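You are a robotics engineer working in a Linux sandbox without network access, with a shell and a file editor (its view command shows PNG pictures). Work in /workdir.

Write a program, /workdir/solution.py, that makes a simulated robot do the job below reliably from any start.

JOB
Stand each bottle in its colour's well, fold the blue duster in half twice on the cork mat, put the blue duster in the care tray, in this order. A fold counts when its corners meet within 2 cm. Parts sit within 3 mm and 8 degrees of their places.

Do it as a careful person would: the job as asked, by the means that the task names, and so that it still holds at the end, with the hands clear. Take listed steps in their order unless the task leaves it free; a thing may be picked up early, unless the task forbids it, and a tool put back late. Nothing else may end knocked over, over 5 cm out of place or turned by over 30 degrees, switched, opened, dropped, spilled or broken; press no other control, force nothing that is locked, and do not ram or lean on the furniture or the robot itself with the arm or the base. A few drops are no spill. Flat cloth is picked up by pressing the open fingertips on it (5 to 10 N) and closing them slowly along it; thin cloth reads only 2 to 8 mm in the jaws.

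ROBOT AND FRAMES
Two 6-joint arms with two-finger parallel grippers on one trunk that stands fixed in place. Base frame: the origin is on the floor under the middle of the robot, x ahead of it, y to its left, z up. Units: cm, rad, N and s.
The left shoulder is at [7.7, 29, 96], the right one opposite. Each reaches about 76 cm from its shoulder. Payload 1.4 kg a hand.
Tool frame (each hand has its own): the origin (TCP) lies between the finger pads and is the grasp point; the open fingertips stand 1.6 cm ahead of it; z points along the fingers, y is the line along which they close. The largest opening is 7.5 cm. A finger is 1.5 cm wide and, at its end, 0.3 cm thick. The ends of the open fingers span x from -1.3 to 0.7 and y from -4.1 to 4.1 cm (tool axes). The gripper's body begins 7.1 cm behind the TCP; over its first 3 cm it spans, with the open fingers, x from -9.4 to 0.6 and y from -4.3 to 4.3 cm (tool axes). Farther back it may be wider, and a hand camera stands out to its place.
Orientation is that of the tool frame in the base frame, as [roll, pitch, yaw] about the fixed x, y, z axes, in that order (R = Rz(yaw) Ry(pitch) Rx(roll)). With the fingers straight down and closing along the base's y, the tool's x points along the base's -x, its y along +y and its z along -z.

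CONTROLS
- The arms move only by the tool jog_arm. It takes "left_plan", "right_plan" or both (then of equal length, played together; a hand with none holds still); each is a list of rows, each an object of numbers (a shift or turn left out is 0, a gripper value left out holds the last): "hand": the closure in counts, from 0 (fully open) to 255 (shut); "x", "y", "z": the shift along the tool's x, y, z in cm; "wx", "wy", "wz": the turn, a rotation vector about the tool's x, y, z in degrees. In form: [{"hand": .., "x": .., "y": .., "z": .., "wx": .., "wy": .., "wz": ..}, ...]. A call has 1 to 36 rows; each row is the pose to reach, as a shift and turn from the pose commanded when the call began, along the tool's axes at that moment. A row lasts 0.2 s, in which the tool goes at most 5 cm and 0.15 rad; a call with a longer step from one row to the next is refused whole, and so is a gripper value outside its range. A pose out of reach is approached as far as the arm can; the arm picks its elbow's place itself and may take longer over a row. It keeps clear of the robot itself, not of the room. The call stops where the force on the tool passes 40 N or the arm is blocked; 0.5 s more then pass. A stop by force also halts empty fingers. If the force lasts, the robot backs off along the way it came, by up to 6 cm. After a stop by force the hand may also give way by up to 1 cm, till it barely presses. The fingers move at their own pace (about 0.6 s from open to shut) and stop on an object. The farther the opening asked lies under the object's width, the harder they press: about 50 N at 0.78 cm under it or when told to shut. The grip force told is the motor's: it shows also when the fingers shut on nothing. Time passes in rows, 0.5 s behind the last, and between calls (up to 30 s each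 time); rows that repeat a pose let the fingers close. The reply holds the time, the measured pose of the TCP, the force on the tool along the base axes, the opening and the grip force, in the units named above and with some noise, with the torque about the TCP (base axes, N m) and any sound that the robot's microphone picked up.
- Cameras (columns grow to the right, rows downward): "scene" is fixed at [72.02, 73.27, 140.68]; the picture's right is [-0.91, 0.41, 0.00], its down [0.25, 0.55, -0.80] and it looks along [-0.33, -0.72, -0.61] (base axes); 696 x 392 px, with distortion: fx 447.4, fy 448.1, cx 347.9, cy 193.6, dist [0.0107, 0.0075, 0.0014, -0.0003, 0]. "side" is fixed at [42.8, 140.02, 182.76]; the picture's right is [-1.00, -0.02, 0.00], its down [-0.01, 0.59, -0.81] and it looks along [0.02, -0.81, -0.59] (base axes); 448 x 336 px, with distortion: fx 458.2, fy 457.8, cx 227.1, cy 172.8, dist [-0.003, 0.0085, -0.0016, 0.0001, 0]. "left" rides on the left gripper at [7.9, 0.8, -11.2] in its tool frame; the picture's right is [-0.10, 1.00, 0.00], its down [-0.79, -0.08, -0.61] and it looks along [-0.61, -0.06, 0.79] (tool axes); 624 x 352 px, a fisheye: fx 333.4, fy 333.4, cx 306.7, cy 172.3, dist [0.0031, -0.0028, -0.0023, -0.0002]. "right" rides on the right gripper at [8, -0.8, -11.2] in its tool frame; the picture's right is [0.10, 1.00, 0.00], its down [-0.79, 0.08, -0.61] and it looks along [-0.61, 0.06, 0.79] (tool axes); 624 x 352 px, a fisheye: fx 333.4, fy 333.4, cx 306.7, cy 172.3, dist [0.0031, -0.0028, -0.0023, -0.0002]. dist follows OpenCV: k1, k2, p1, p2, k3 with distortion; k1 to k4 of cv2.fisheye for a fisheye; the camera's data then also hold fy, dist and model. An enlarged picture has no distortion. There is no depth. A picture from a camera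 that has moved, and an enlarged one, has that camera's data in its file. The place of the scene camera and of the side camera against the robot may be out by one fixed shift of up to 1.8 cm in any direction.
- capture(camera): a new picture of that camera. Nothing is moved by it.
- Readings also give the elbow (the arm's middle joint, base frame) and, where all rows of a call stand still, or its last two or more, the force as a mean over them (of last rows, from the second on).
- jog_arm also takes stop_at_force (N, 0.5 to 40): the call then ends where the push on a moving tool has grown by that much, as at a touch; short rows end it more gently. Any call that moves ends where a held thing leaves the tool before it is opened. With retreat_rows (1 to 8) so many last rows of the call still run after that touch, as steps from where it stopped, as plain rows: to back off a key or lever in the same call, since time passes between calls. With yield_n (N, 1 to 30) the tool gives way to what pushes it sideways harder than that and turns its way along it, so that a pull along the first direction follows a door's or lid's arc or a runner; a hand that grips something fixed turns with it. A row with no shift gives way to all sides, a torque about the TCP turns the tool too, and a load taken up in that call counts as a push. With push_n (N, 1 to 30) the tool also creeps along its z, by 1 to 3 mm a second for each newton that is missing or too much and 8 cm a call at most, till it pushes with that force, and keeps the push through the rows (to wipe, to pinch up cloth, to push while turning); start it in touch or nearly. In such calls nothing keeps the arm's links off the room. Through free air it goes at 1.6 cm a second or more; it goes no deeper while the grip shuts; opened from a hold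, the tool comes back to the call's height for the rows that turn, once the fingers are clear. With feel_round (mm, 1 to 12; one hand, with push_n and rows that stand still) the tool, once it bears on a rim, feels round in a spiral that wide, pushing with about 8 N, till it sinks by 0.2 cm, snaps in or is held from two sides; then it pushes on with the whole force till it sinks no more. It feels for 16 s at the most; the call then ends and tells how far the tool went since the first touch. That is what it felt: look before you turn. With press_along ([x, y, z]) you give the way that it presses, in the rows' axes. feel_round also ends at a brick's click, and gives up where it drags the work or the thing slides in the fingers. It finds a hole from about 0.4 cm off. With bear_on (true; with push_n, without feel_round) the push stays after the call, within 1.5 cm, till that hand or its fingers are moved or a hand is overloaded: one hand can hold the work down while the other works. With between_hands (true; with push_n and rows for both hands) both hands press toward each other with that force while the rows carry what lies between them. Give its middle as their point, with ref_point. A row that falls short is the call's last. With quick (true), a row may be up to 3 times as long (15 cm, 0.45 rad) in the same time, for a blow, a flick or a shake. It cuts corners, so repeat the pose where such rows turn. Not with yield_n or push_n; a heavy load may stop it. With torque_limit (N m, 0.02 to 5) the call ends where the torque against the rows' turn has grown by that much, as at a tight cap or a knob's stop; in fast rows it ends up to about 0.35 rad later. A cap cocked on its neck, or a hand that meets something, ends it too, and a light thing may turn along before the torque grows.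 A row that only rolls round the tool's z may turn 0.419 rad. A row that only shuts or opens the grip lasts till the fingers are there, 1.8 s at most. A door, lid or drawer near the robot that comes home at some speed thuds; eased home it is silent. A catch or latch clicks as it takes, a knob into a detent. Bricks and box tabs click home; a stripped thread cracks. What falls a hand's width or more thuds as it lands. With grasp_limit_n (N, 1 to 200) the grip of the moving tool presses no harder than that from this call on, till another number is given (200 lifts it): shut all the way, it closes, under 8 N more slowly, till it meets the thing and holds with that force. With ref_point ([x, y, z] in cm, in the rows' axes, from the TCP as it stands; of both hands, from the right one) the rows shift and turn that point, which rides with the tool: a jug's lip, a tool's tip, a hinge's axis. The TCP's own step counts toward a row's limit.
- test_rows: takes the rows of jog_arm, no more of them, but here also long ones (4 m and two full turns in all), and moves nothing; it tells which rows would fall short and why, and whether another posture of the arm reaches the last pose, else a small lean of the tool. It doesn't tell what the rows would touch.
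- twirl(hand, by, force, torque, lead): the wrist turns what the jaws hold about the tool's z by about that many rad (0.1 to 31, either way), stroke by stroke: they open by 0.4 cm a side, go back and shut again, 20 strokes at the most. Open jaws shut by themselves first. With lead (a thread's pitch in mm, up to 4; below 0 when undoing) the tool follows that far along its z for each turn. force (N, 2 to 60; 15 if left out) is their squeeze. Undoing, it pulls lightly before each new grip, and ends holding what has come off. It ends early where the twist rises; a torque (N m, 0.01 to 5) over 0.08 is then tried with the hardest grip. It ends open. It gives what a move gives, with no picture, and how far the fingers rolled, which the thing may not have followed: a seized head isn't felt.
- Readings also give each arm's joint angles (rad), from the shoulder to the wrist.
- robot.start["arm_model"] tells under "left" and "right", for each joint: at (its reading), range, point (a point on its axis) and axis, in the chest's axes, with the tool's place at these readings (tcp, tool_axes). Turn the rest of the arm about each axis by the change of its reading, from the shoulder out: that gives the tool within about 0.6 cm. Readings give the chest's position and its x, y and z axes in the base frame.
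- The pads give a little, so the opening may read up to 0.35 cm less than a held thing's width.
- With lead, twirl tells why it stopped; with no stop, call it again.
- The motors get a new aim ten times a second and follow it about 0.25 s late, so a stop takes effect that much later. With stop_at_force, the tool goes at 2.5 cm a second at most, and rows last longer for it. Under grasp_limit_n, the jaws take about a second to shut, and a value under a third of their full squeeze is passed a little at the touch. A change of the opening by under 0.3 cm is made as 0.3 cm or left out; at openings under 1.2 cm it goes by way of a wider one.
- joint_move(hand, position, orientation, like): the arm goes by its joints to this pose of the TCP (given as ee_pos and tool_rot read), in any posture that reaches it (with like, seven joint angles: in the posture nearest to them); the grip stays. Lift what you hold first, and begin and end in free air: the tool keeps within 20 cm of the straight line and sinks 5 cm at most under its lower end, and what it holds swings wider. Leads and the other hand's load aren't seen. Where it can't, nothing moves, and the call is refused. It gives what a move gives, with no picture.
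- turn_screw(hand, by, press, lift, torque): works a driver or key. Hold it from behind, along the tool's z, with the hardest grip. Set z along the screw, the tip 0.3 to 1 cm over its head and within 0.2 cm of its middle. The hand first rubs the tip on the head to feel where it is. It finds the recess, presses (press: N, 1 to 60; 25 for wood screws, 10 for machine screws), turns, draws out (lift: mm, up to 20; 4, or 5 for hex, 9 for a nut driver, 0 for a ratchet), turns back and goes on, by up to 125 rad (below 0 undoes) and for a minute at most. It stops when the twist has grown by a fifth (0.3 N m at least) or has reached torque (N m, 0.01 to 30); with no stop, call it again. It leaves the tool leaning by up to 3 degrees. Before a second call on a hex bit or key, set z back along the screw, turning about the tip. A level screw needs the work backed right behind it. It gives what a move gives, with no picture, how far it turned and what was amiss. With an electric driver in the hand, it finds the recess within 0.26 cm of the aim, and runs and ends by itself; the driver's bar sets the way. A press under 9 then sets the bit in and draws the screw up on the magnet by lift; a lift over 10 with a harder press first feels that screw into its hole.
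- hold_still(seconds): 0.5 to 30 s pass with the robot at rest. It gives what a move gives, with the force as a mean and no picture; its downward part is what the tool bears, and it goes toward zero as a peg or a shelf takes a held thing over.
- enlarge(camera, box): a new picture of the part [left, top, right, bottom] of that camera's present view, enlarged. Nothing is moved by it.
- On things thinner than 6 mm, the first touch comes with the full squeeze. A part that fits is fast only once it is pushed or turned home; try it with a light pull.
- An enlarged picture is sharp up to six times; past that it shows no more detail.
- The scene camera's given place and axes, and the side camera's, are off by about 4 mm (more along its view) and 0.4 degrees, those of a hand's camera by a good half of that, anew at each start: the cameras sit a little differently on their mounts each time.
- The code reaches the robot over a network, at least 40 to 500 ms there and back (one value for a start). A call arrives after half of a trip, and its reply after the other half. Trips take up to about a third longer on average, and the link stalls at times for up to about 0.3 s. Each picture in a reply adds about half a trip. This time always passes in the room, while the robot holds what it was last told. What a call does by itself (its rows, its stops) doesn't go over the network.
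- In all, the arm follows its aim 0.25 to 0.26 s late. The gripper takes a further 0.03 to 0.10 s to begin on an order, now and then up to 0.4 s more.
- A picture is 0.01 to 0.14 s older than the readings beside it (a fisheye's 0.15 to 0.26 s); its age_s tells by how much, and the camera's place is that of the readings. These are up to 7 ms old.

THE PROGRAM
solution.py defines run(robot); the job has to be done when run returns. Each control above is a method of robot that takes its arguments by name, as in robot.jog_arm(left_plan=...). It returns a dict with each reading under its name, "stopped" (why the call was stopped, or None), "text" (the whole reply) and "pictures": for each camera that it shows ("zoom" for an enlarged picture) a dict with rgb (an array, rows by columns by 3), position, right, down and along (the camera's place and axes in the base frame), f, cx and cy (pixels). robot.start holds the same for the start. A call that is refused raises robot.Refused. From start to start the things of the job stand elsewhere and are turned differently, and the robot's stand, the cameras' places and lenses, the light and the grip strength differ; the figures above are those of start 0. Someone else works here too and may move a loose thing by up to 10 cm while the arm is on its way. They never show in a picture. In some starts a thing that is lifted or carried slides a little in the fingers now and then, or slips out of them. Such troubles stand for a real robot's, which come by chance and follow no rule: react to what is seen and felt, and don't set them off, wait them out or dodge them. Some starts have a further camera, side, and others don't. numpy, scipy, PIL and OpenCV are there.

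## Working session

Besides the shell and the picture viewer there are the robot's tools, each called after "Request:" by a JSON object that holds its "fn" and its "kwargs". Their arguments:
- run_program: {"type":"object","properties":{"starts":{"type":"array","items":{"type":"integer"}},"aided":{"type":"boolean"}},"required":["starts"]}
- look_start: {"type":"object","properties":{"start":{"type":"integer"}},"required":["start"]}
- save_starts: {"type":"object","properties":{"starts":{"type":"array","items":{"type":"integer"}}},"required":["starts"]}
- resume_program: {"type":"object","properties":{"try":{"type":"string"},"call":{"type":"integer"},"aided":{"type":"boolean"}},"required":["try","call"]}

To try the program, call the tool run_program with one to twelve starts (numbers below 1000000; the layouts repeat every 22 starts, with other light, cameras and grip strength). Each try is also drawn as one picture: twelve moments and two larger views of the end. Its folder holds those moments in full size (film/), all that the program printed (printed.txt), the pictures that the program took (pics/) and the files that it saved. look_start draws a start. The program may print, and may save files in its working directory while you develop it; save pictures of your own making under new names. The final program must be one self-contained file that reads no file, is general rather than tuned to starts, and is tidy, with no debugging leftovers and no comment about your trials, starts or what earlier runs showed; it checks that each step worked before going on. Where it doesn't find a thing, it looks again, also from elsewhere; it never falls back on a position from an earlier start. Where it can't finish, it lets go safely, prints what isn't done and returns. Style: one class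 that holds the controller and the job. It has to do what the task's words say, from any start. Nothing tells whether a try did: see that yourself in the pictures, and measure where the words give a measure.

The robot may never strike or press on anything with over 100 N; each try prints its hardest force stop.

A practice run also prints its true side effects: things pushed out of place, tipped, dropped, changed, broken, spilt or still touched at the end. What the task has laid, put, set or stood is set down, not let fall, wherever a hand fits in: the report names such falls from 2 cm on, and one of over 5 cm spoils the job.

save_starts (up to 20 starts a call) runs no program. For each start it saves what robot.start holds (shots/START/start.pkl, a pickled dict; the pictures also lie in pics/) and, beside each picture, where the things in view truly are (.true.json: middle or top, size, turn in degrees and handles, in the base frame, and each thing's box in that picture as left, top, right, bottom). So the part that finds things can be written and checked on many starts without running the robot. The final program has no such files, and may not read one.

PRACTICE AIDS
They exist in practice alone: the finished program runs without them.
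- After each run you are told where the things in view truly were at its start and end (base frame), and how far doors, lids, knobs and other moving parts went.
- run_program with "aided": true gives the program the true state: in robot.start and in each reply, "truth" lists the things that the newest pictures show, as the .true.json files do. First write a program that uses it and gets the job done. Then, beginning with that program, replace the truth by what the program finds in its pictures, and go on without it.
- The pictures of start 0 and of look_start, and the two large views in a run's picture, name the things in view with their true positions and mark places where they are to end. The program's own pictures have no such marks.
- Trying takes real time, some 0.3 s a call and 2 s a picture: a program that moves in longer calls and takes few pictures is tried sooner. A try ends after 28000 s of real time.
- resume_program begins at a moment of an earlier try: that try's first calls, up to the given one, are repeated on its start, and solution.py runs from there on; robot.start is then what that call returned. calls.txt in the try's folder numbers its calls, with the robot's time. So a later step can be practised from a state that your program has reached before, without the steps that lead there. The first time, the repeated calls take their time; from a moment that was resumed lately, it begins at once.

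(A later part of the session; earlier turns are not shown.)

```bash
cd /workdir; cat src/00_head.py src/30_ctl.py
```

```text
"""Stand three bottles in their wells, fold the duster twice on the cork mat, put it in the tray.

Lengths are in cm and angles in rad unless a name says otherwise. All places are in a world
frame that is tied to the cork mat: its edges locate the fixed cameras and calibrate both arms.
"""
import itertools
import time
from types import SimpleNamespace

import cv2
import numpy as np
from scipy import ndimage
from scipy.optimize import least_squares
from scipy.spatial.transform import Rotation

HANDS = ("left", "right")
UP = np.array([0.0, 0.0, 1.0])
AHEAD = np.array([1.0, 0.0])
DOWN = np.diag([-1.0, 1.0, -1.0])
SQUARE = np.array([[-0.5, -0.5], [0.5, -0.5], [0.5, 0.5], [-0.5, 0.5]])

# The gripper.
FULL_OPENING = 7.5
FINGERTIP = np.array([0.2, 0.0, 1.6])
STEADYING_TIME = 0.35  # s: a hand camera's picture is older than the readings
# Balls (x, y, z, radius in tool axes) that hold the hand behind its fingers, camera included.
HAND_BALLS = np.array([
    [-2, -2.2, -8.6, 2.7], [-2, 2.2, -8.6, 2.7], [-7, -2.2, -8.6, 2.7], [-7, 2.2, -8.6, 2.7],
    [-4.4, 0, -12.5, 3.8], [-4.4, 0, -17, 4.2], [-9, 0, -17, 3.8],
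    [1.5, 0, -12, 1.1], [3.5, 0, -12, 1.1], [5.5, 0, -12, 1.1], [8.2, 0, -11.7, 2.0]])
# The same for one finger, with y counted from its pad.
FINGER_BALLS = np.array([[0, 0.2, 0.9, 0.7], [-0.8, 0.4, -1, 1.1], [-1.8, 0.7, -3.2, 1.6],
                         [-2.5, 1.0, -5.6, 2.1], [-6, 1.0, -5.8, 2.0]])

# Balls at the corners by which the arms meet each other: in the axes of the tool, of the wrist's
# last and first link, and of the forearm.
TOOL_CORNERS = np.array([[-0.8, 3.6, 0.5, 0.5], [0, 5.3, -2.5, 0.5], [-1.4, 6.4, -8.8, 0.1],
                         [-5.1, 7.0, -6.2, 0.4], [-9.6, 5.8, -6.3, 0.5], [-9.2, 1.9, -9.9, 0.3],
                         [0, 1.4, -9.4, 0.4]])
ARM_CORNERS = (
    np.r_[TOOL_CORNERS, TOOL_CORNERS * [1, -1, 1, 1],
          [[-4.4, 0, -11.4, 1.7], [-4.7, 0, -15.9, 3], [1.4, 0, -12.3, 0.6], [5, 0, -12.8, 0.4],
           [9, 0, -12.2, 0.9]]],
    np.array([[-1.2, 0, -1.4, 2.9]]),
    np.array([[-7.1, 0, 0.5, 3.1], [-6.8, 0, -2.3, 3], [1.2, 0, -1.4, 2.5]]),
    np.array([[0.2, 0, 0.6, 4.8], [-0.4, 0, -3.5, 3.8], [-0.4, 0, -8.7, 2.5], [-0.9, 0, -13.8, 2.7],
              [0, 0, -19.7, 4], [0, 2.2, -24, 5], [0, -2.2, -24, 5]]))

# How far out from a shoulder and how far up a hand camera meets the shelf and the arm's column.
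SHELF_CORNER, COLUMN_CORNER = (12.0, -7.0), (8.0, 9.0)

HANDS_APART = 2.5
SPARE_MARGINS = np.array([0.1] * 6 + [0.15, 0.2, 0.2])
WRIST_GIVE = 0.001  # rad for each N cm on the wrist's pitch joint

# Sizes of the things of the job.
MAT_SIDE, MAT_THICKNESS = 42.0, 0.3
COLOURS = ("red", "yellow", "green")
BOTTLE_RADIUS, BOTTLE_HEIGHT, LABEL_SPAN = 1.78, 10.8, (2.5, 7.5)
CAP_RADIUS, CAP_SPAN, CAP_MIDDLE = 1.04, (8.95, 10.75), 9.85
RING_RADII = 2.07, 2.8
TRAY_SIZE, TRAY_HEIGHT, TRAY_FLOOR = np.array([29.6, 23.6]), 3.0, 0.6
BED_SIDE, WELLS_FROM_TRAY_MIDDLE, WELLS_FROM_TRAY_BED = 22.0, 11.6, 14.6

# How a bottle is handled: height of the grip on it, opening of the fingers, their force in N,
# the hand's distance for a last look, and the lift that clears the tray's rim.
BOTTLE_GRASP_HEIGHT, BOTTLE_OPENING, BOTTLE_GRIP, STAND_OFF, CARRY_HEIGHT = 5.8, 6.0, 40, 8.5, 4.0
FLATTEST_HOLD, CAP_OPENING, PIVOT_GRIP = 0.8, 3.2, 5

# The duster's side, the cells of its map, and the push in N for a pinch.
DUSTER_SIDE, HALF_SIDE, MAP_STEP = 29.7, 14.4, 0.2
CORNERS_APART, PINCH_FORCE = 26.0, 7

# Ways of the fingertips that draw the hanging duster out: distances ahead and heights.
DRAW_BY_EDGE = (-6, 27), (2, 21.5), (14, 10), (21, 4.5), (25, 3)
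DRAW_BY_DIAGONAL = (-5, 21), (3, 16), (12, 7), (18, 3)
DRAW_BY_CORNER = (-3, 35), (6, 30), (18, 19), (25, 10)

# Spread of an arm's errors: joint offsets, sag of three joints, base shift, base turn,
# shift and turn of the hand camera on its mount.
ARM_SPREAD = np.r_[[0.035] * 6, [0.01] * 3, [2.0] * 3, [0.015] * 3, [0.2] * 3, [0.005] * 3]
CAMERA_SPREAD = np.r_[[1.0] * 3, [0.007] * 3]


class Unfinished(Exception):
    """A step of the job could not be done."""


class CareKitJob:
    """The controller of both arms and the job that they do."""

    def __init__(self, robot):
        self.robot = robot
        self.state = robot.start
        chest = np.array(self.state["chest position"])
        self.arms = {h: arm_geometry(self.state["arm_model"][h], chest) for h in HANDS}
        self.errors = {h: np.zeros(len(ARM_SPREAD)) for h in HANDS}
        self.edges_seen = {h: [] for h in HANDS}
        self.fixed = [name for name in robot.start["pictures"] if name not in HANDS]
        self.errors.update({name: np.zeros(6) for name in self.fixed})
        self.gains = {name: np.ones(3, np.float32) for name in self.errors}
        self.views = {name: self.make_view(name, picture)
                      for name, picture in robot.start["pictures"].items()}
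        self.mat = self.mat_yaw = self.bench = self.duster_place = None
        self.bottles, self.wells, self.seated, self.tray = {}, {}, set(), None
        self.dropped, self.lying, self.grip = set(), {}, None

    # ------------------------------------------------------------ cameras and calibration

    def make_view(self, name, picture):
        axes = np.array([picture[key] for key in ("right", "down", "along")], float).T
        view = SimpleNamespace(
            name=name, rgb=picture["rgb"] * self.gains[name],
            given=(np.array(picture["position"], float), Rotation.from_matrix(axes).as_matrix()),
            focal=np.array([picture["f"], picture.get("fy", picture["f"])]),
            centre=np.array([picture["cx"], picture["cy"]]),
            dist=np.array(picture.get("dist", np.zeros(5)), float),
            fisheye=picture.get("model") == "fisheye",
            tool=self.reading(name) if name in HANDS else None)
        return self.locate(view)

    def camera_pose(self, view, error):
        position, axes = view.given
        if view.tool is None:
            return position + error[:3], turn(error[3:]) @ axes
        real = true_pose(self.arms[view.name], error, *view.tool)
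        mount = view.tool[1].T
        return (real[0] + real[1] @ (mount @ (position - view.tool[0]) + error[15:18]),
                real[1] @ turn(error[18:]) @ mount @ axes)

    def locate(self, view):
        view.position, view.axes = self.camera_pose(view, self.errors[view.name])
        return view

    def mat_corners(self):
        return at_height(rectangle(self.mat, self.mat_yaw, MAT_SIDE), self.mat[2])

    def find_mat(self):
        """Search the fixed cameras' pictures for a cork square, then fit it and them exactly."""
        step, chest = 0.6, np.array(self.state["chest position"])
        grid = plane_grid(chest + [50, 0, 0], 66, step)
        cells = plane_grid(np.zeros(2), 0.62 * MAT_SIDE, step)
        best = -np.inf
        for z in chest[2] - np.arange(10, 36, 1.5):
            warm = sum(np.nan_to_num(np.clip(sample(
                warmth(self.views[name].rgb), project(self.views[name], at_height(grid, z))),
                0.02, 0.2) - 0.11) for name in self.fixed).astype(np.float32)
            for yaw in np.radians(np.arange(-12, 13, 3)):
                depth = MAT_SIDE / 2 - abs(cells @ turn(UP * yaw)[:2, :2]).max(-1)
                template = np.sign(depth) * (abs(depth) < 2.5)
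                score = cv2.filter2D(warm, -1, template.astype(np.float32))
                if score.max() > best:
                    best = score.max()
                    self.mat = at_height(grid.reshape(-1, 2)[score.argmax()], z)
                    self.mat_yaw = yaw
        for reach in (14, 6, 3):
            self.fit_mat(reach)
        self.bench, self.duster_place = self.mat[2] - MAT_THICKNESS, self.mat[:2]

    def balance(self, view):
        """Set a camera's colour gains so that the bench round the mat comes out mid grey."""
        corners = rectangle(self.mat, self.mat_yaw, MAT_SIDE + 4)
        band = np.linspace(corners, np.roll(corners, 1, 0), 40)
        values = np.nan_to_num(sample(view.rgb, project(view, at_height(band, self.bench))))
        values = values[(abs(warmth(values)) < 0.13) & (values.sum(-1) > 150)]
        if len(values) > 10:
            gain = (125 / np.median(values, 0)).astype(np.float32)
            self.gains[view.name] *= gain
            view.rgb *= gain

    def look(self, name):
        """A new picture; one from a hand also refines that arm's calibration."""
        if name in HANDS:
            time.sleep(STEADYING_TIME)
        view = self.make_view(name, self.robot.capture(camera=name)["pictures"][name])
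        if name in HANDS:
            self.calibrate(view)
        self.views[name] = view
        return view

    def look_closer(self, name, points):
        """An enlarged picture that holds these points, as far as the camera sees them."""
        size = self.views[name].rgb.shape[1::-1]
        pixels = project(self.views[name], points).reshape(-1, 2)
        low, high = np.clip([pixels.min(0), pixels.max(0)], 0, size)
        if (high - low).min() < 12:
            return self.look(name)
        reply = self.robot.enlarge(camera=name, box=[int(edge) for edge in (*low, *high)])
        return self.make_view(name, reply["pictures"]["zoom"])

    def fit_mat(self, reach):
        middle, yaw = self.mat, self.mat_yaw
        seen = {name: mat_edge_rays(self.views[name], self.mat_corners(), reach)
                for name in self.fixed}
        seen = {name: edges for name, edges in seen.items() if edges}
        if not seen:
            raise Unfinished("the cork mat was not found")

        def misfit(x):
            parts = [x[4:] / np.tile(CAMERA_SPREAD, len(seen))]
            for error, (name, (rays, ends)) in zip(x[4:].reshape(-1, 6), seen.items()):
                moved = (ends - middle) @ turn(UP * x[3]).T + middle + x[:3]
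                miss = edge_misfit(*self.camera_pose(self.views[name], error), rays, moved)
                parts.append(np.arcsinh(miss / 0.5))
            return np.concatenate(parts)

        start = np.concatenate([np.zeros(4)] + [self.errors[name] for name in seen])
        x = least_squares(misfit, start, x_scale="jac").x
        self.mat, self.mat_yaw = middle + x[:3], yaw + x[3]
        for error, name in zip(x[4:].reshape(-1, 6), seen):
            self.errors[name] = error
            self.locate(self.views[name])

    def calibrate(self, view):
        """Refine an arm's errors by the mat's edges in one more picture of its camera."""
        hand, seen = view.name, self.edges_seen[view.name]

        def misfit(x, pictures):
            error = x * ARM_SPREAD
            return np.concatenate([x] + [
                np.arcsinh(edge_misfit(*self.camera_pose(v, error), *edges)) * 3 / len(edges[0]) ** 0.5
                for v, edges in pictures])

        seen[:] = seen[:4] + seen[4:][-6:]
        for reach in (36, 12, 4) if not seen else (16, 5) if len(seen) < 4 else (6,):
            edges = mat_edge_rays(view, self.mat_corners(), reach)
            if edges is None:
                return
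            fit = least_squares(misfit, self.errors[hand] / ARM_SPREAD,
                                args=(seen + [(view, edges)],), max_nfev=12)
            self.errors[hand] = fit.x * ARM_SPREAD
            self.locate(view)
        seen.append((view, edges))

    # ------------------------------------------------------------ moving

    def reading(self, hand):
        return (np.array(self.state[hand + "_ee_pos"], float),
                Rotation.from_euler("xyz", self.state[hand + "_tool_rot"]).as_matrix())

    def pose(self, hand):
        return true_pose(self.arms[hand], self.errors[hand], *self.reading(hand))

    def opening(self, hand):
        return self.state[hand + "_gripper_width"]

    def jog(self, plans, **options):
        self.state = self.robot.jog_arm(**{h + "_plan": rows for h, rows in plans.items()}, **options)
        return self.state["stopped"] or ("out of reach" if "out of reach" in self.state["text"] else None)

    def move(self, paths, speed=4.0, opening=None, **options):
        """Lead hands in step along straight lines through world poses, `speed` cm a row.

        Returns why the robot stopped early, or None."""
        begin = {hand: self.reading(hand) for hand in paths}
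        track = {hand: [begin[hand]] for hand in paths}
        for goals in zip(*paths.values()):
            legs = {}
            for hand, goal in zip(paths, goals):
                position, axes = read_pose(self.arms[hand], self.errors[hand], *goal)
                start = track[hand][-1]
                legs[hand] = start, position - start[0], turn_vector(start[1].T @ axes)
            count = int(max(max(norm(shift) / speed, norm(spin) / 0.14)
                            for _, shift, spin in legs.values())) + 1
            for hand, (start, shift, spin) in legs.items():
                track[hand] += [(start[0] + shift * part, start[1] @ turn(spin * part))
                                for part in np.arange(1, count + 1) / count]
        for first in range(0, len(track[hand]) - 1, 36):
            plans = {}
            for hand, poses in track.items():
                origin, axes = poses[first]
                plans[hand] = [make_row(axes.T @ (p - origin), turn_vector(axes.T @ r), opening)
                               for p, r in poses[first + 1:first + 37]]
            if stopped := self.jog(plans, **options):
                return stopped
        return None

    def shift(self, hand, by, **options):
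        position, axes = self.pose(hand)
        return self.move({hand: [(position + by, axes)]}, **options)

    def settle(self, goals, within=0.12):
        """Work off what the soft joints leave of the way to these poses."""
        for _ in range(4):
            off = {hand: [goal] for hand, goal in goals.items()
                   if norm(self.pose(hand)[0] - goal[0]) > within}
            if not off or self.move(off):
                return

    def set_fingers(self, hands, opening, **options):
        return self.jog({hand: [make_row(opening=opening)] for hand in hands}, **options)

    def margins(self, hand, pose):
        """How far a world pose stays from the arm's limits and its camera from the robot's body."""
        arm, error = self.arms[hand], self.errors[hand]
        real = true_pose(arm, error, *pose)
        position, axes = 2 * pose[0] - real[0], pose[1] @ real[1].T @ pose[1]
        camera = position + axes @ HAND_BALLS[-1, :3] - arm.base
        shelf = max(camera[0] - SHELF_CORNER[0], camera[2] - SHELF_CORNER[1])
        column = max(norm(camera[:2]) - COLUMN_CORNER[0], camera[2] - COLUMN_CORNER[1])
        return np.append(inverse(arm, position, axes)[1], [shelf / 8, column / 8])

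    def margin(self, hand, pose):
        return self.margins(hand, pose).min()

    def outward(self, hand, point):
        return bearing(point[:2] - self.arms[hand].base[:2])

    def reachable(self, hand, position, tilt=0.3, roll=0.0, heading=None):
        """The pose at this place whose lean is nearest to `tilt` and well within reach."""
        heading = self.outward(hand, position) if heading is None else heading
        poses = [(np.asarray(position, float), tool_axes(heading, lean, roll))
                 for lean in sorted(np.arange(0, 1.7, 0.06), key=lambda lean: abs(lean - tilt))]
        return max(poses, key=lambda pose: min(self.margin(hand, pose), 0.14))

    def body(self, hand, pose, opening):
        """Centres and radii of balls that hold the fingers, the hand and the forearm."""
        finger = FINGER_BALLS + [0, opening / 2, 0, 0]
        balls = np.r_[finger, finger * [1, -1, 1, 1], HAND_BALLS]
        arm = self.arms[hand]
        points = forward(arm, inverse(arm, *pose)[0])[2]
        return (np.r_[pose[0] + balls[:, :3] @ pose[1].T, np.linspace(points[3], points[2], 5)],
                np.r_[balls[:, 3], [4.5] * 5])

    def ground(self, place):
        """The point under a place on the tray's floor, the mat or the bench."""
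        if abs((place[:2] - self.mat[:2]) @ turn(UP * self.mat_yaw)[:2, :2]).max() < MAT_SIDE / 2:
            return at_height(place, self.mat[2])
        local = abs((place[:2] - self.tray.middle) @ turn(UP * self.tray.yaw)[:2, :2])
        return at_height(place, self.bench + TRAY_FLOOR * (local < TRAY_SIZE / 2).all())

    def clearance(self, centres, radii, ignore=None):
        """Least gap between balls and the bench, the tray and the bottles."""
        gaps = [centres[:, 2] - self.bench]
        if self.tray is not None:
            local = abs((centres[:, :2] - self.tray.middle) @ turn(UP * self.tray.yaw)[:2, :2])
            gaps.append(norm(np.maximum(np.c_[local - TRAY_SIZE / 2, gaps[0] - TRAY_HEIGHT], 0)))
        for colour, foot in self.bottles.items():
            if colour != ignore:
                aside, above = norm(centres[:, :2] - foot[:2]), centres[:, 2] - foot[2]
                for radius, top in ((BOTTLE_RADIUS, CAP_SPAN[0]), (CAP_RADIUS, CAP_SPAN[1])):
                    gaps.append(norm(np.maximum(np.c_[aside - radius, above - top], 0)))
        return (np.min(gaps, 0) - radii).min()

    def gaps(self, poses):
        """Gaps between the arms at these poses; a hand without one stays where it is."""
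        return gaps_between(*(arm_corners(self.arms[hand], *(poses.get(hand) or self.pose(hand)))
                              for hand in HANDS))

    def stances_for(self, places, wishes, start=None, level=()):
        """Stances near to those wished that put hands' fingertips at each of these sets of points,
        within reach and clear of each other and the room, and what they lack of that.

        A hand without a point stays where it is. A `level` one has both fingertips equally high."""
        hands = list(places[0])
        still = {hand: self.pose(hand) for hand in HANDS if hand not in hands}

        def misfit(x):
            stances, soft, hard = dict(zip(hands, x.reshape(-1, 3))), [], []
            for hand, stance in stances.items():
                soft += [*(stance - wishes[hand]) * [1, 1, 1 + (hand in level)],
                         20 * (hand in level) * stance_axes(stance)[2, 1]]
            for tips in places:
                poses = {hand: self.tip_pose(tips[hand], stances[hand]) for hand in hands}
                for hand, (position, axes) in poses.items():
                    hard += [*(25 * (SPARE_MARGINS - self.margins(hand, (position, axes)))),
                             1.2 - self.clearance(position + HAND_BALLS[:, :3] @ axes.T, HAND_BALLS[:, 3])]
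                hard += list(HANDS_APART - self.gaps(poses | still))
            return np.r_[soft, np.maximum(hard, 0)]

        guesses = [[start[hand]] if start else
                   [wishes[hand] + np.r_[lean * direction(self.outward(hand, tip)), 0] for lean in (0, 0.7)]
                   for hand, tip in places[0].items()]
        fit = min((least_squares(misfit, np.concatenate(guess), x_scale=0.3, ftol=1e-3, xtol=1e-3, max_nfev=30)
                   for guess in itertools.product(*guesses)), key=lambda fit: fit.cost)
        return dict(zip(hands, fit.x.reshape(-1, 3))), fit.fun[4 * len(hands):].max()

    @staticmethod
    def tip_pose(tip, stance):
        axes = stance_axes(stance)
        return tip - axes @ FINGERTIP, axes

    def tip(self, hand):
        position, axes = self.pose(hand)
        return position + axes @ FINGERTIP

    def stance(self, hand):
        position, axes = self.pose(hand)
        stance, outward = stance_of(axes), self.outward(hand, position)
        return np.r_[stance[:2], outward + wrap(stance[2] - outward)]

    def lead(self, ways, wishes=None, speed=3.5, **options):
        """Lead fingertips in step along straight lines through points, while the hands turn
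        evenly into the stances wished."""
        if not ways:
            return None
        first = {hand: self.stance(hand) for hand in ways}
        wishes = wishes or {hand: upright(stance[2]) for hand, stance in first.items()}
        points = np.array([[self.tip(hand), *way] for hand, way in ways.items()])
        turns = max(norm(wishes[hand] - first[hand]) for hand in ways)
        lengths = norm(np.diff(points, axis=1)).max(0) + 0.01
        counts = (lengths * max(1 / 7, turns / lengths.sum() / 0.5)).astype(int) + 1
        steps = np.concatenate([np.linspace(points[:, k], points[:, k + 1], count + 1)[1:]
                                for k, count in enumerate(counts)])
        stances, paths = first, {hand: [] for hand in ways}
        for k, step in enumerate(steps):
            left = 1 - (k + 1) / len(steps)
            tips = dict(zip(ways, step))
            stances = self.stances_for([tips], {h: wishes[h] + left * (first[h] - wishes[h]) for h in ways},
                                       stances)[0]
            for hand in ways:
                paths[hand].append(self.tip_pose(tips[hand], stances[hand]))
        return self.move(paths, speed=speed, **options)

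    def joint_path(self, hand, goal, paces):
        """Poses along a turn of all joints, arched upward as far as the way needs. With `paces`
        under 1 the arm swings and the wrist rolls early, over 1 late."""
        def room(pose):
            return min(self.clearance(*self.body(hand, pose, 5)), 3 + 8 * self.margins(hand, pose)[-2:].min())

        arm, start = self.arms[hand], self.pose(hand)
        first, last = inverse(arm, *start)[0], inverse(arm, *goal)[0]
        parts = np.linspace(0, 1, 13)[1:-1]
        enough, paths = min(3.0, room(start), room(goal)) - 0.3, []
        for lift in (0, 0.12, 0.25, 0.4, 0.55):
            joints = first + parts[:, None] ** np.r_[paces[0], [1] * 4, paces[1]] * (last - first)
            joints[:, 1] -= lift * np.sin(np.pi * parts) ** 0.5
            path = [forward(arm, angles)[:2] for angles in joints]
            paths.append((min(map(room, path)), path))
            if paths[-1][0] > enough:
                break
        return max(paths, key=lambda option: option[0])[1] + [goal]

    def travel(self, goals, opening=None):
        """Move hands through free air to these poses, past each other."""
        options = []
        for paces in itertools.product((1, 3, 0.4), (1, 0.3, 3)):
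            paths = {hand: self.joint_path(hand, goal, paces) for hand, goal in goals.items()}
            gaps = [self.gaps(dict(zip(paths, poses))).min() for poses in zip(*paths.values())]
            options.append((min(gaps), paces, paths))
            if min(gaps) > min(HANDS_APART, gaps[0], gaps[-1]) - 0.3:
                break
        _, paces, paths = max(options, key=lambda option: option[0])
        length = max(norm(self.pose(h)[0] - goal[0]) + 30 * norm(turn_vector(self.pose(h)[1].T @ goal[1]))
                     for h, goal in goals.items())
        every = 2 if length > 60 or paces != (1, 1) else 3 if length > 20 else 6
        return self.move({hand: path[every - 1::every] for hand, path in paths.items()},
                         speed=4.8, opening=opening)

    def lookout(self, hand, heading, out=22.0, height=23.0):
        """A pose near the shoulder from which the hand's camera overlooks the bench."""
        place = self.arms[hand].base[:2] + out * direction(heading)
        return self.reachable(hand, at_height(place, self.bench + height), 0.0)

    def get_bearings(self):
        """Find the mat and calibrate the cameras and the arms by it."""
        self.find_mat()
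        for hand in HANDS:
            self.calibrate(self.views[hand])
        for view in self.views.values():
            self.balance(view)
        toward = {hand: self.outward(hand, self.mat) for hand in HANDS}
        for left, right in (((toward["left"] - 0.2, 33, 17), (toward["right"] - 0.25, 36, 21)),
                            ((toward["left"] + 0.3, 22, 23), (toward["right"] - 0.5, 22, 23))):
            self.travel({"left": self.lookout("left", *left), "right": self.lookout("right", *right)})
            for hand in HANDS:
                self.look(hand)

    def note(self, *values):
        pass
```

```bash
cd /workdir; cat src/50_duster.py src/60_fold.py; cat dev/harness.py
```

```text
    # ------------------------------------------------------------ seeing the duster

    def duster_votes(self, view, grid):
        """For cells on the mat's plane: 1 where a view shows the duster, -1 where it shows none."""
        rgb = np.nan_to_num(sample(view.rgb, project(view, at_height(grid, self.mat[2] + 0.1))))
        warm, light = warmth(rgb), rgb.sum(-1)
        inside = MAT_SIDE / 2 - abs((grid - self.mat[:2]) @ turn(UP * self.mat_yaw)[:2, :2]).max(-1)
        bare = np.where(inside > 0.3, warm > 0.06, (warm > -0.07) & (light > 220) & (light < 560))
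        return (warm < -0.08).astype(np.float32) - bare

    def look_at_duster(self, hands=("left",)):
        """Map the duster from the fixed cameras and these hands' cameras."""
        grid = plane_grid(self.duster_place, 34, MAP_STEP)
        around = at_height(rectangle(self.duster_place, 0, 50), self.mat[2])
        views = [self.look_closer(name, around) for name in self.fixed]
        views += [self.look(hand) for hand in hands]
        votes = np.array([self.duster_votes(view, grid) for view in views])
        mask = ndimage.binary_opening((votes.max(0) > 0) & (votes.min(0) >= 0), iterations=2)
        parts, count = ndimage.label(mask)
        if count == 0:
            return None
        mask = ndimage.binary_fill_holes(parts == 1 + np.bincount(parts[mask])[1:].argmax())
        return make_map(grid, mask, ~votes.any(0), views)

    def overlook(self, hand, point):
        """A pose from which a hand's camera sees the place past its own fingers."""
        base = self.arms[hand].base[:2]
        place = base + unit(point - base) * np.clip(norm(point - base) - 19, 20, 42)
        place[1] = min(place[1], -8) if hand == "right" else max(place[1], 12)
        return self.reachable(hand, at_height(place, self.mat[2] + 29), 0.2)

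    def survey_duster(self, keeper=None):
        """Stand back and map the duster; look from elsewhere too where a part is hidden.

        The `keeper` is a hand that goes on holding it."""
        free = [hand for hand in HANDS if hand != keeper]
        for attempt, hands in enumerate((free[:1], free[:1], free)):
            place = self.work_place() + [6, DUSTER_SIDE / 2] if keeper else self.duster_place
            self.travel({hand: self.overlook(hand, place) if hand in hands
                         else self.lookout(hand, 0.1) for hand in free}, FULL_OPENING)
            duster = self.look_at_duster(hands)
            if duster is not None:
                self.duster_place = duster.middle
                if keeper or duster.hidden < 3 or attempt == 2:
                    return duster
        raise Unfinished("the duster was not found")

    def shift_seen(self, hand, duster, point):
        """How far a hand's camera sees the duster's outline near a point off the map's, or None
        if it isn't there any more."""
        reach, half = 6, 25
        votes = self.duster_votes(self.look(hand), plane_grid(point, half * MAP_STEP, MAP_STEP))
        mapped = duster.depth_at(plane_grid(point, (half + reach) * MAP_STEP, MAP_STEP)) > 0
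        match = cv2.matchTemplate(2 * mapped.astype(np.float32) - 1, votes, cv2.TM_CCORR)
        match /= abs(votes).sum() + 1
        shifts = -plane_grid(np.zeros(2), reach * MAP_STEP, MAP_STEP)
        best = (match - 0.01 * norm(shifts) ** 2).argmax()
        self.note("seen", hand, shifts.reshape(-1, 2)[best], match.flat[best], match[reach, reach])
        there = mapped[reach:-reach, reach:-reach]
        if match.flat[best] > 0.9:
            return shifts.reshape(-1, 2)[best]
        return np.zeros(2) if (votes[there] < 0).mean() < 0.2 else None

    def sight_corner(self, hand, guess, inward, reach):
        """A corner of the duster as this hand's camera sees it."""
        grid = plane_grid(guess, reach + 4, MAP_STEP)
        corner = fit_corner(self.duster_votes(self.look(hand), grid), grid, guess, inward, 3.0, reach)
        self.note("SIGHT", hand, corner.place - self.mat[:2], corner.place - guess, np.degrees(wrap(bearing(corner.inward) - bearing(inward))), "%.3f" % corner.wrong)
        return corner

    # ------------------------------------------------------------ pinching the duster

    def on_mat(self, place, height=0.0):
        return at_height(place, self.mat[2] + height)

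    def pinch_stances(self, spots, holding=()):
        """The stances in which hands pinch at their spots, or None if there are none. A hand
        that is `holding` the duster keeps its fingertips in place and leans to make room."""
        places = [{hand: self.tip(hand) for hand in holding} for _ in range(2)]
        wishes = {hand: self.stance(hand) for hand in holding}
        for hand, spot in spots.items():
            outward = self.outward(hand, spot.anchor)
            facing = outward + wrap(bearing(spot.inward) + np.pi / 2 - outward, np.pi)
            places[0][hand] = self.on_mat(spot.anchor - spot.inward * spot.slide * spot.width / 2, 1.5)
            places[1][hand] = self.on_mat(spot.anchor + 0.5 * direction(outward), -0.5)
            wishes[hand] = upright(facing if spot.facing is None else spot.facing)
        stances, lack = self.stances_for(places, wishes, level=spots)
        self.note("stances", {h: np.degrees(v).round() for h, v in stances.items()}, lack, *[np.degrees(wishes[h][2]) for h in spots])
        fit = all(norm(stances[hand][:2]) < 1.05 and abs(stances[hand][2] - wishes[hand][2]) < 0.85
                  for hand in spots)
        return stances if fit and lack < 0.9 else None

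    def hover(self, places, height, stances):
        """Poses that hold hands' fingertips over places on the mat."""
        return {hand: self.tip_pose(self.on_mat(place, height), stances[hand])
                for hand, place in places.items()}

    def press(self, hand, spot):
        """Bear on the duster and shut the fingers, with the outer one doing the sliding.

        The wrist is turned against the give that the push causes in it."""
        (position, axes), tip, arm = self.pose(hand), self.tip(hand), self.arms[hand]
        wrist = forward(arm, inverse(arm, position, axes)[0])[2][3]
        hinge = at_height(across(direction(self.outward(hand, wrist))), 0)
        spin = -WRIST_GIVE * PINCH_FORCE * (np.cross(tip - wrist, UP) @ hinge) * hinge
        swing, down = np.cross(spin, position - wrist), (self.mat[2] - 0.8 - tip[2]) * UP
        closing = unit(axes[:2, 1])
        slide = at_height(closing * np.sign(closing @ spot.inward), 0) * spot.slide / 2
        rows = [make_row((down * sunk + swing * braced) @ axes, spin * braced @ axes, spot.width)
                for sunk, braced in ((0.4, 0), (0.7, 0.1), (1, 0.5), (1, 1), (1, 1))]
        for opening in np.linspace(spot.width, 0, int(spot.width / 0.55) + 1)[1:]:
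            rows.append(make_row((down + swing + slide * (spot.width - opening)) @ axes,
                                 spin @ axes, opening))
        self.jog({hand: rows}, push_n=PINCH_FORCE, press_along=(-UP @ axes).tolist(), grasp_limit_n=200)
        self.set_fingers([hand], 0)
        return swing, spin

    def ease_up(self, braces, height):
        """Take back the push and the wrists' turn of a pinch, and lift by about this height."""
        plans = {}
        for hand, (swing, spin) in braces.items():
            axes = self.pose(hand)[1]
            plans[hand] = [make_row(part * ((height + 2) * UP - swing) @ axes, -part * spin @ axes)
                           for part in (0.33, 0.67, 1)]
        self.jog(plans)

    def pinch(self, spots, stances, duster, lift=2.5):
        """Pinch the duster at a spot for each hand and lift it a little. Tells whether all hold it."""
        for hand in stances.keys() - spots.keys():
            if norm(stances[hand] - self.stance(hand)) > 0.05:
                self.move({hand: [self.tip_pose(self.tip(hand), stances[hand])]})
        places = {}
        for hand, spot in spots.items():
            closing = unit(stance_axes(stances[hand])[:2, 1])
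            places[hand] = spot.anchor - closing * np.sign(closing @ spot.inward) * spot.slide * spot.width / 2
        above = self.stances_for([{hand: self.on_mat(places[hand], 7) for hand in spots}], stances, stances)[0]
        self.travel(self.hover(places, 7, above), max(spot.width for spot in spots.values()))
        for hand in spots:
            shift = self.shift_seen(hand, duster, places[hand])
            if shift is None or norm(self.tip(hand)[:2] - places[hand]) > 4:
                return False
            places[hand] += shift
        for height in (2.0, 0.9):
            self.move({hand: [pose] for hand, pose in self.hover(places, height, stances).items()}, speed=2.5)
        if any(norm(self.tip(hand) - self.on_mat(places[hand])) > 3.5 for hand in spots):
            return False
        braces = {}
        for hand, spot in spots.items():
            self.note("tip off", hand, self.tip(hand) - self.on_mat(places[hand]), self.stance(hand))
            braces[hand] = self.press(hand, spot)
            self.note("pressed", hand, self.tip(hand) - self.on_mat(spot.anchor))
        self.ease_up(braces, lift)
        self.note("lifted", *[self.opening(hand) for hand in spots], *[self.tip(h) - self.on_mat(p.anchor) for h, p in spots.items()])
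        return self.holds_duster(*spots)

    def try_pinch(self, spots, duster, lift=2.5, holding=()):
        stances = self.pinch_stances(spots, holding)
        self.planned(duster, spots)
        return stances is not None and self.pinch(spots, stances, duster, lift)

    def holds_duster(self, *hands):
        return all(0.06 < self.opening(hand) < 2.5 for hand in hands)

    def sweep(self, lanes, way, path, wishes, speed=2.5):
        """Lead fingertips side by side along a way, through distances from their lanes' starts
        and heights over the mat."""
        return self.lead({hand: [self.on_mat(start + distance * way, height) for distance, height in path]
                          for hand, start in lanes.items()}, wishes, speed)

    def release(self, wipes, opening=2.5):
        """Open hands, stroke the tips that they held flat by these shifts, and lift them clear."""
        stances = {hand: self.stance(hand) for hand in wipes}
        self.set_fingers(wipes, opening)
        self.lead({hand: [self.tip(hand) + at_height(wipe, 0), self.tip(hand) + at_height(1.2 * wipe, 6)]
                   for hand, wipe in wipes.items()}, stances, speed=2.5)

    def let_go(self, hands):
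        """Set down what these hands may hold of the duster, open them and lift them clear."""
        holders = [hand for hand in hands if self.holds_duster(hand)]
        self.sweep({hand: self.tip(hand)[:2] for hand in holders}, AHEAD, [(0, 1.5)], None)
        if low := [hand for hand in hands if self.tip(hand)[2] < self.mat[2] + 5]:
            self.release({hand: 2 * AHEAD * (hand in holders) for hand in low}, 4.5)

    # ------------------------------------------------------------ opening and folding the duster

    def work_place(self):
        """Where the open duster's near right corner belongs: on the mat, with all in reach."""
        corner = rectangle(self.mat, self.mat_yaw, MAT_SIDE - 2.6)[0]
        return np.array([max(corner[0], self.arms["right"].base[0] + 28), corner[1]])

    def hang(self, wishes):
        """Lift the duster clear of the mat, square it to the robot and pull it taut.

        Returns the span between the hands, or 0 if only one holds it."""
        tips = np.array([self.tip(hand) for hand in wishes])
        first, half = tips.mean(0), (tips[0] - tips[-1]) * [0.5, 0.5, 0]
        last = self.on_mat(self.work_place() + [-6, DUSTER_SIDE / 2], DUSTER_SIDE + 3.5)
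        spin = UP * wrap(np.pi / 2 - bearing(half))
        self.lead({hand: [first + (last - first) * [part ** 2, part, np.sin(part * np.pi / 2)]
                          + side * turn(spin * part) @ half for part in (0.25, 0.5, 0.75, 1)]
                   for hand, side in zip(wishes, (1, -1))}, wishes)
        if self.holds_duster(*HANDS):
            half = np.array([0, 0.7 * DUSTER_SIDE, 0])
            self.lead({"left": [last + half], "right": [last - half]}, wishes, stop_at_force=6)
        return norm(self.tip("left") - self.tip("right")) * self.holds_duster(*HANDS)

    def draw_out(self, wishes):
        """Hang the duster up and draw it out over the mat, away from the robot, as far as what
        hangs under the hands is long. Returns the starts of the hands' lanes."""
        span = self.hang(wishes) - 0.7
        if idle := [hand for hand in HANDS if not self.holds_duster(hand)]:
            self.travel({hand: self.lookout(hand, 0.1) for hand in idle}, FULL_OPENING)
        right = self.work_place() + [0, 9 if idle else np.clip((DUSTER_SIDE - span) / 2, -2, 5)]
        lanes = {"left": right + [0, 6 if idle else max(span, 18)], "right": right}
        lanes = {hand: lanes[hand] for hand in HANDS if hand not in idle}
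        path = DRAW_BY_CORNER if idle else DRAW_BY_DIAGONAL if span > DUSTER_SIDE else DRAW_BY_EDGE
        self.sweep(lanes, AHEAD, path, wishes, 3.5)
        self.duster_place = self.work_place() + DUSTER_SIDE / 2
        return lanes

    def take_tip(self, hand, duster, cost, holding):
        """Pinch the best tip of the outline that the hand can reach. Tells whether there was one."""
        for tip in tips_by(duster, cost)[:3]:
            spots = {hand: spot_at_tip(duster, tip)}
            apart = all(norm(spots[hand].anchor - self.tip(other)[:2]) > 8 for other in holding)
            if stances := apart and self.pinch_stances(spots, holding):
                self.planned(duster, spots)
                self.pinch(spots, stances, duster, 1.5)
                return True
        return False

    def spread(self, duster, keeper):
        """Hang the duster up by two tips and draw it out. Returns the hand that still holds it.

        What hangs lowest and then trails is a corner. The free hand takes that, and the other
        lets go in its turn, till the two hold the ends of one edge."""
        if keeper:
            hand, held = HANDS[keeper == "left"], self.tip(keeper)
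            order = keeper, hand
            for again in (False, True):
                duster = self.survey_duster(keeper) if again else duster
                if (not self.take_tip(hand, duster, lambda p: p[:, 0] + 0.15 * abs(p[:, 1] - held[1]), [keeper])
                        or self.holds_duster(hand)):
                    break
        else:
            order = "right", "left"
            for hand, side in zip(order, (1, -1)):
                self.take_tip(hand, duster, lambda p: 0.5 * p[:, 0] + side * p[:, 1],
                              list(filter(self.holds_duster, HANDS)))
        holders = list(filter(self.holds_duster, HANDS))
        if not holders:
            return None
        spin = wrap(np.pi / 2 - bearing(self.tip("left") - self.tip("right"))) * (len(holders) - 1)
        if len(holders) == 1:
            other = HANDS[holders == ["left"]]
            self.travel({other: self.lookout(other, 0.1)}, FULL_OPENING)
        self.draw_out({hand: upright(np.clip(self.stance(hand)[2] + spin, -1.2, 1.2)) for hand in holders})
        holders = list(filter(self.holds_duster, order))
        self.let_go(holders[:-1])
        return holders[-1] if holders else None

    def fold_in_half(self, duster, corners):
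        """Hang the duster by two corners, draw it out, and bring them back onto the other two.

        Tells whether it came to that."""
        sides = dict(zip(HANDS, (1, -1)))
        spots = {hand: scoop(corner.place, corner.inward, facing=bearing(corner.inward) + sides[hand] * np.pi / 2)
                 for hand, corner in corners.items()}
        if not self.try_pinch(spots, duster):
            return False
        wishes = {hand: upright(side * 1.05) for hand, side in sides.items()}
        lanes = self.draw_out(wishes)
        self.stage("drawn")
        span = norm(lanes["left"] - lanes["right"]) if self.holds_duster(*HANDS) else 0
        if abs(span - CORNERS_APART) > 1.7:
            return False
        self.sweep(lanes, AHEAD, [(21.5, 8), (17, 12.5), (11.5, 9), (4.7, 4.8)], wishes)
        under = {hand: self.sight_corner(hand, lanes[hand] + [-1.5, side * 1.8], unit([1, -side]), 4.0)
                 for hand, side in sides.items()}
        self.stage("hover")
        edge = under["left"].place - under["right"].place
        if not (self.holds_duster(*HANDS) and abs(norm(edge) - DUSTER_SIDE + 0.5) < 1.6
                and max(corner.wrong for corner in under.values()) < 0.06):
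            self.sweep(lanes, AHEAD, [(11.5, 9), (17, 12.5), (21.5, 8), DRAW_BY_EDGE[-1]], wishes)
            return False
        along, middle = unit(edge), under["right"].place + edge / 2
        ahead = -across(along)
        lanes = {hand: middle + side * along * span / 2 for hand, side in sides.items()}
        wishes = {hand: upright(bearing(ahead) + side * np.pi / 4) for hand, side in sides.items()}
        for point in self.v["place1"]:
            self.sweep(lanes, ahead, [point], wishes, 1.5)
        self.stage("placed")
        self.release({hand: self.v["wipe1"] * unit(side * along - ahead) for hand, side in sides.items()}, self.v["open1"])
        self.duster_place = middle + ahead * DUSTER_SIDE / 4
        return True

    def fold_strip(self, duster, box):
        """Take the halved duster by its right end and bring that onto the left end."""
        right = corner_of(duster, box.corner, unit(box.ahead + box.left)).place
        left = corner_of(duster, box.corner + box.size[1] * box.left, unit(box.ahead - box.left)).place
        ahead, facing = box.ahead, bearing(box.ahead)
        spine = box.corner + (box.size[0] - 2) * ahead
        if not (self.try_pinch({"right": scoop(right, unit(ahead + box.left), 3.7, 5, facing - np.pi / 4)}, duster, 1.5)
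                and self.try_pinch({"left": scoop(spine, box.left, 3.1, 5, facing)}, duster, 1.5, ["right"])):
            return
        offsets = {"left": (spine - right) @ ahead + 0.7, "right": 2.3}
        wishes = dict.fromkeys(HANDS, np.r_[-0.5 * box.left, facing])

        def carry(path, stances):
            self.sweep({"left": left + offsets["left"] * ahead + 0.7 * -box.left,
                        "right": left + offsets["right"] * ahead}, -box.left, path, stances)

        carry([(21.5, 8), (17, 13)], {hand: (wishes[hand] + self.stance(hand)) / 2 for hand in HANDS})
        self.stage("apex")
        carry([(12.5, 9.5), (8.0, 5.7)], wishes)
        seen = self.sight_corner("right", left, unit(ahead - box.left), 2.0)
        self.stage("hover2")
        if seen.wrong < 0.06:
            left = seen.place
        carry([self.v["place2"]], wishes)
        self.stage("placed2")
        self.release(dict.fromkeys(HANDS, 4.5 * box.left))
        self.duster_place = left + (ahead - box.left) * DUSTER_SIDE / 4

    def stow(self, duster, box):
        """Take the folded duster by its last crease and draw it over the rim into the tray."""
        crease = box.corner + box.ahead * box.size[0] * self.v["part3"]
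        if not self.try_pinch({"right": scoop(crease, box.left, self.v["bite3"], 5, bearing(box.ahead))}, duster, 1.5):
            return
        start = self.tip("right")[:2]
        self.sweep({"right": start}, -box.left, [(3, 3), (9, 6)], {"right": self.stance("right")})
        self.find_tray([self.look(name) for name in self.fixed])
        self.stage("lifted3")
        way = -across(direction(self.tray.yaw))
        wishes = {"right": upright(self.tray.yaw)}
        self.sweep({"right": self.tray.bed}, way, [(-12, 6)], wishes)
        self.sweep({"right": self.tray.bed}, way, [(-7.5, 5), (-4, 2.6), (self.v["end3"], 2.2)], wishes)
        self.duster_place = self.tray.bed
        self.stage("in3")
        self.release({"right": self.v["wipe3"] * way}, 3.0)
        self.stage("done3")
        return True

    def fold_and_stow_duster(self):
        folds, keeper = 0, None
        for _ in range(self.rounds):
            if not keeper:
                self.let_go(HANDS)
            duster = self.survey_duster(keeper)
            box = box_of(duster)
            self.note("BOX", folds, keeper, box.corner - self.mat[:2], np.degrees(bearing(box.ahead)), box.size, box.filled)
            if keeper and duster.area > 0.7 * DUSTER_SIDE ** 2 and not clean_edge(duster):
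                keeper = None
            elif folds == 2 and abs(box.size - HALF_SIDE).max() < 2.5:
                self.save()
                if self.stow(duster, box):
                    return
            elif folds and abs(box.size - [HALF_SIDE, DUSTER_SIDE - 0.5]).max() < 2:
                self.save()
                self.fold_strip(duster, box)
                folds = 2
            elif not folds and (corners := clean_edge(duster)):
                self.let_go(HANDS)
                self.save()
                folds, keeper = int(self.fold_in_half(duster, corners)), None
            else:
                folds, keeper = 0, self.spread(duster, keeper)
        raise Unfinished("the duster could not be folded and put in the tray")
import sys,pickle,time,traceback,os; sys.path.insert(0,'/workdir/dev')
from job import *
np.set_printoptions(precision=2,suppress=True,linewidth=200)
def fmt(v):
    if isinstance(v,(float,np.floating)): return f'{v:.2f}'
    if isinstance(v,dict): return '{'+', '.join(f'{k}: {fmt(x)}' for k,x in v.items())+'}'
    if isinstance(v,(tuple,list)): return '('+', '.join(fmt(x) for x in v)+')'
    return str(v)
class Spy:
    def __init__(s,robot,n=0):
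        s.r=robot; s.start=robot.start; s.Refused=robot.Refused; s.n=n; s.truth={}; s.f=open('log.txt','w'); s.t=0; s.see(robot.start); s.calls=[('start',{},{k:v for k,v in robot.start.items() if k!='pictures'})]
    def see(s,rep):
        for t in rep.get('truth') or []: s.truth[t['name']]=dict(s.truth.get(t['name'],{}),**t,n=s.n)
    def __getattr__(s,name):
        def call(**k):
            s.n+=1
            rep=getattr(s.r,name)(**k); s.see(rep); s.t=rep.get('t',s.t)
            s.calls.append((name,k,{a:b for a,b in rep.items() if a!='pictures'}))
            if name in('capture','enlarge'): s.f.write(f"  #{s.n} {name} {k['camera']}\n")
            else:
                hs=[h for h in HANDS if h+'_plan' in k or k.get('hand')==h] or HANDS
                o={a:b for a,b in k.items() if not a.endswith('_plan') and a!='press_along'}
                s.f.write(f"  #{s.n} t{rep.get('t')} {name} n={len(k.get(hs[0]+'_plan',[]))} {o or ''} "+' | '.join(f"{h[0]} {rep[h+'_ee_pos']} F{rep[h+'_contact_force']} w{rep[h+'_gripper_width']}" for h in hs)+(f" STOP {rep['stopped']}" if rep.get('stopped') else '')+''.join(' SHORT '+l[:5]+l[l.find('(row'):][:110] for l in rep['text'].split('\n') if 'out of reach' in l)+''.join(' LEANT '+l[:150] for l in rep['text'].split('\n') if 'leant' in l)+''.join(' SND '+l for l in rep['text'].split('\n') if 'sound' in l.lower() or 'hear' in l.lower())+'\n')
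            s.f.flush(); return rep
        return call
class Dev(CareKitJob):
    def note(s,*v):
        s.robot.f.write(' '.join(fmt(x) for x in v)+'\n'); s.robot.f.flush()
    def T(s,name,key='centre'):
        return np.array(s.robot.truth[name][key],float)+s.off
    def get_bearings(s):
        super().get_bearings()
        s.off=s.mat-np.array(s.robot.truth['cork mat']['top']) if 'cork mat' in s.robot.truth else np.zeros(3)
    def corners(s,say=True):
        t=s.robot.truth['blue duster']; k=np.array(t['own_corners'])+s.off
        if say: s.note('TRUE corners',(k-s.mat).round(1).tolist(),'open',t.get('lies_open'),'top',t.get('top_z'),'sides',norm(k-np.roll(k,-1,0)).round(1),'n',t['n'])
        return k
    def look_at_duster(s,*a,**k):
        m=super().look_at_duster(*a,**k)
        if m is not None and 'blue duster' in s.robot.truth:
            s.note('MAP',s.robot.n,'area',m.area,'hidden',m.hidden); s.dump_map(m,s.corners())
        elif m is not None: s.note('MAP',s.robot.n,'area',m.area,'hidden',m.hidden); s.dump_map(m,None)
        return m
    def dump_map(s,m,k):
        tops=[np.nan_to_num(sample(v.rgb,project(v,at_height(plane_grid(m.grid[170,170],34,.1),s.mat[2]+.1)))).clip(0,255).astype(np.uint8) for v in m.views]
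        s.last_map=f'map{s.robot.n:03d}.pkl'
        pickle.dump(dict(mask=np.packbits(m.mask),unseen=np.packbits(m.mask),shape=m.mask.shape,mat=np.r_[m.grid[170,170],s.mat[2]],corners=k,cams=[(v.name,v.position) for v in m.views],tops=[cv2.imencode('.jpg',t,[1,95])[1] for t in tops],truth=s.robot.truth.get('blue duster')),open(f'map{s.robot.n:03d}.pkl','wb'))
    def planned(s,m,spots):
        d=pickle.load(open(s.last_map,'rb')); d['spots']={**d.get('spots',{}),**{h:dict(vars(p),place=p.anchor-p.inward*p.width/2) for h,p in spots.items()}}; pickle.dump(d,open(s.last_map,'wb'))
    def grips(s,tag,hands):
        if 'blue duster' not in s.robot.truth: return
        k=s.corners(False)
        s.note(tag,*[f"{h} w{s.opening(h)} corner{norm(k-s.tip(h)).argmin()} d{norm(k-s.tip(h)).min():.1f}" for h in hands])
    def pinch(s,spots,*a,**k):
        ok=super().pinch(spots,*a,**k); s.note('PINCH',ok,*[f'{h} w{s.opening(h)}' for h in spots]); return ok
    def snap(s,name='scene',hands=HANDS,drop=36):
        p=np.array([s.tip(h) for h in hands]); s.look_closer(name,np.r_[p+[0,5,5],p+[0,-5,5],p+[0,5,-drop],p+[0,-5,-drop]])
    def hang(s,*a):
        r=super().hang(*a); s.grips('HUNG span %.1f'%r,a[0]); return r
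    def stage(s,name,cam='scene',at=None,size=MAT_SIDE):
        at=s.tray.bed if name in('in3','done3') else at
        s.look_closer(cam,at_height(rectangle(s.mat if at is None else at,0,size),s.mat[2]))
        s.note('STAGE',name,s.robot.n,*[(s.tip(h)-s.mat).round(1) for h in HANDS])
        if 'blue duster' in s.robot.truth: s.corners()
    def save(s,tag=''):
        d={k:v for k,v in s.__dict__.items() if k!='robot' and not callable(v)}
        d=pickle.loads(pickle.dumps(d))
        for v in list(d['views'].values()): v.rgb=v.rgb.astype(np.float16)
        for l in d['edges_seen'].values():
            for v,e in l:
                if not any(v is w for w in d['views'].values()): v.rgb=None
        d['state']={k:v for k,v in d['state'].items() if k!='pictures'}
        pickle.dump((d,s.robot.n,s.robot.truth),open(f'ck{s.robot.n}{tag}.pkl','wb')); s.note('CHECKPOINT',s.robot.n,tag)
def restore(cls,fn,robot=None):
    d,n,truth=pickle.load(open(fn,'rb')); j=cls.__new__(cls); j.__dict__.update(d)
    for v in j.views.values(): v.rgb=v.rgb.astype(np.float32)
    if robot is not None: j.robot=Spy(robot,n); j.robot.truth={**truth,**j.robot.truth}; j.state=robot.start if 'left_ee_pos' in robot.start else j.state
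    else: j.robot=SimpleNamespace(truth=truth,f=sys.stdout,n=n)
    return j
def guarded(job,f):
    t=time.time()
    try: f(); job.note('END ok',job.robot.t,time.time()-t)
    except Exception: job.note(traceback.format_exc()); print(traceback.format_exc()[-70:])
    pickle.dump(job.robot.calls,open('calls.pkl','wb'))

def resume(cls,robot,table):
    st=int(os.getcwd().split('start')[-1].split('_')[0]); return restore(cls,'/workdir/runs/'+table[st],robot)

def start_no(): return int(os.getcwd().split('start')[-1].split('_')[0])

def pop():
    q=open('/workdir/queue.txt').read().strip().split('\n'); open('/workdir/queue.txt','w').write('\n'.join(q[1:])+'\n'); return eval(q[0])

def close(j,h,tag,size=5):
    p=j.tip(h); ax=j.pose(h)[1]; j.views[h].tool=j.reading(h)
    pic=j.robot.enlarge(camera=h,box=[200,90,420,214]) if h=='left' else j.robot.enlarge(camera=h,box=[196,90,416,214])
    k=j.corners(False); d=k-p; near=np.argsort(norm(d)); near=[i for i in near if norm(d[i])<7]
    u=unit(ax[:2,1]); j.note('STAGE',tag,'w',j.opening(h),'tip',(p-j.mat).round(1),*[f'c{i} y{d[i,:2]@u:.1f} x{d[i,:2]@across(u):.1f} z{k[i,2]-j.mat[2]:.1f}' for i in sorted(near)])
```

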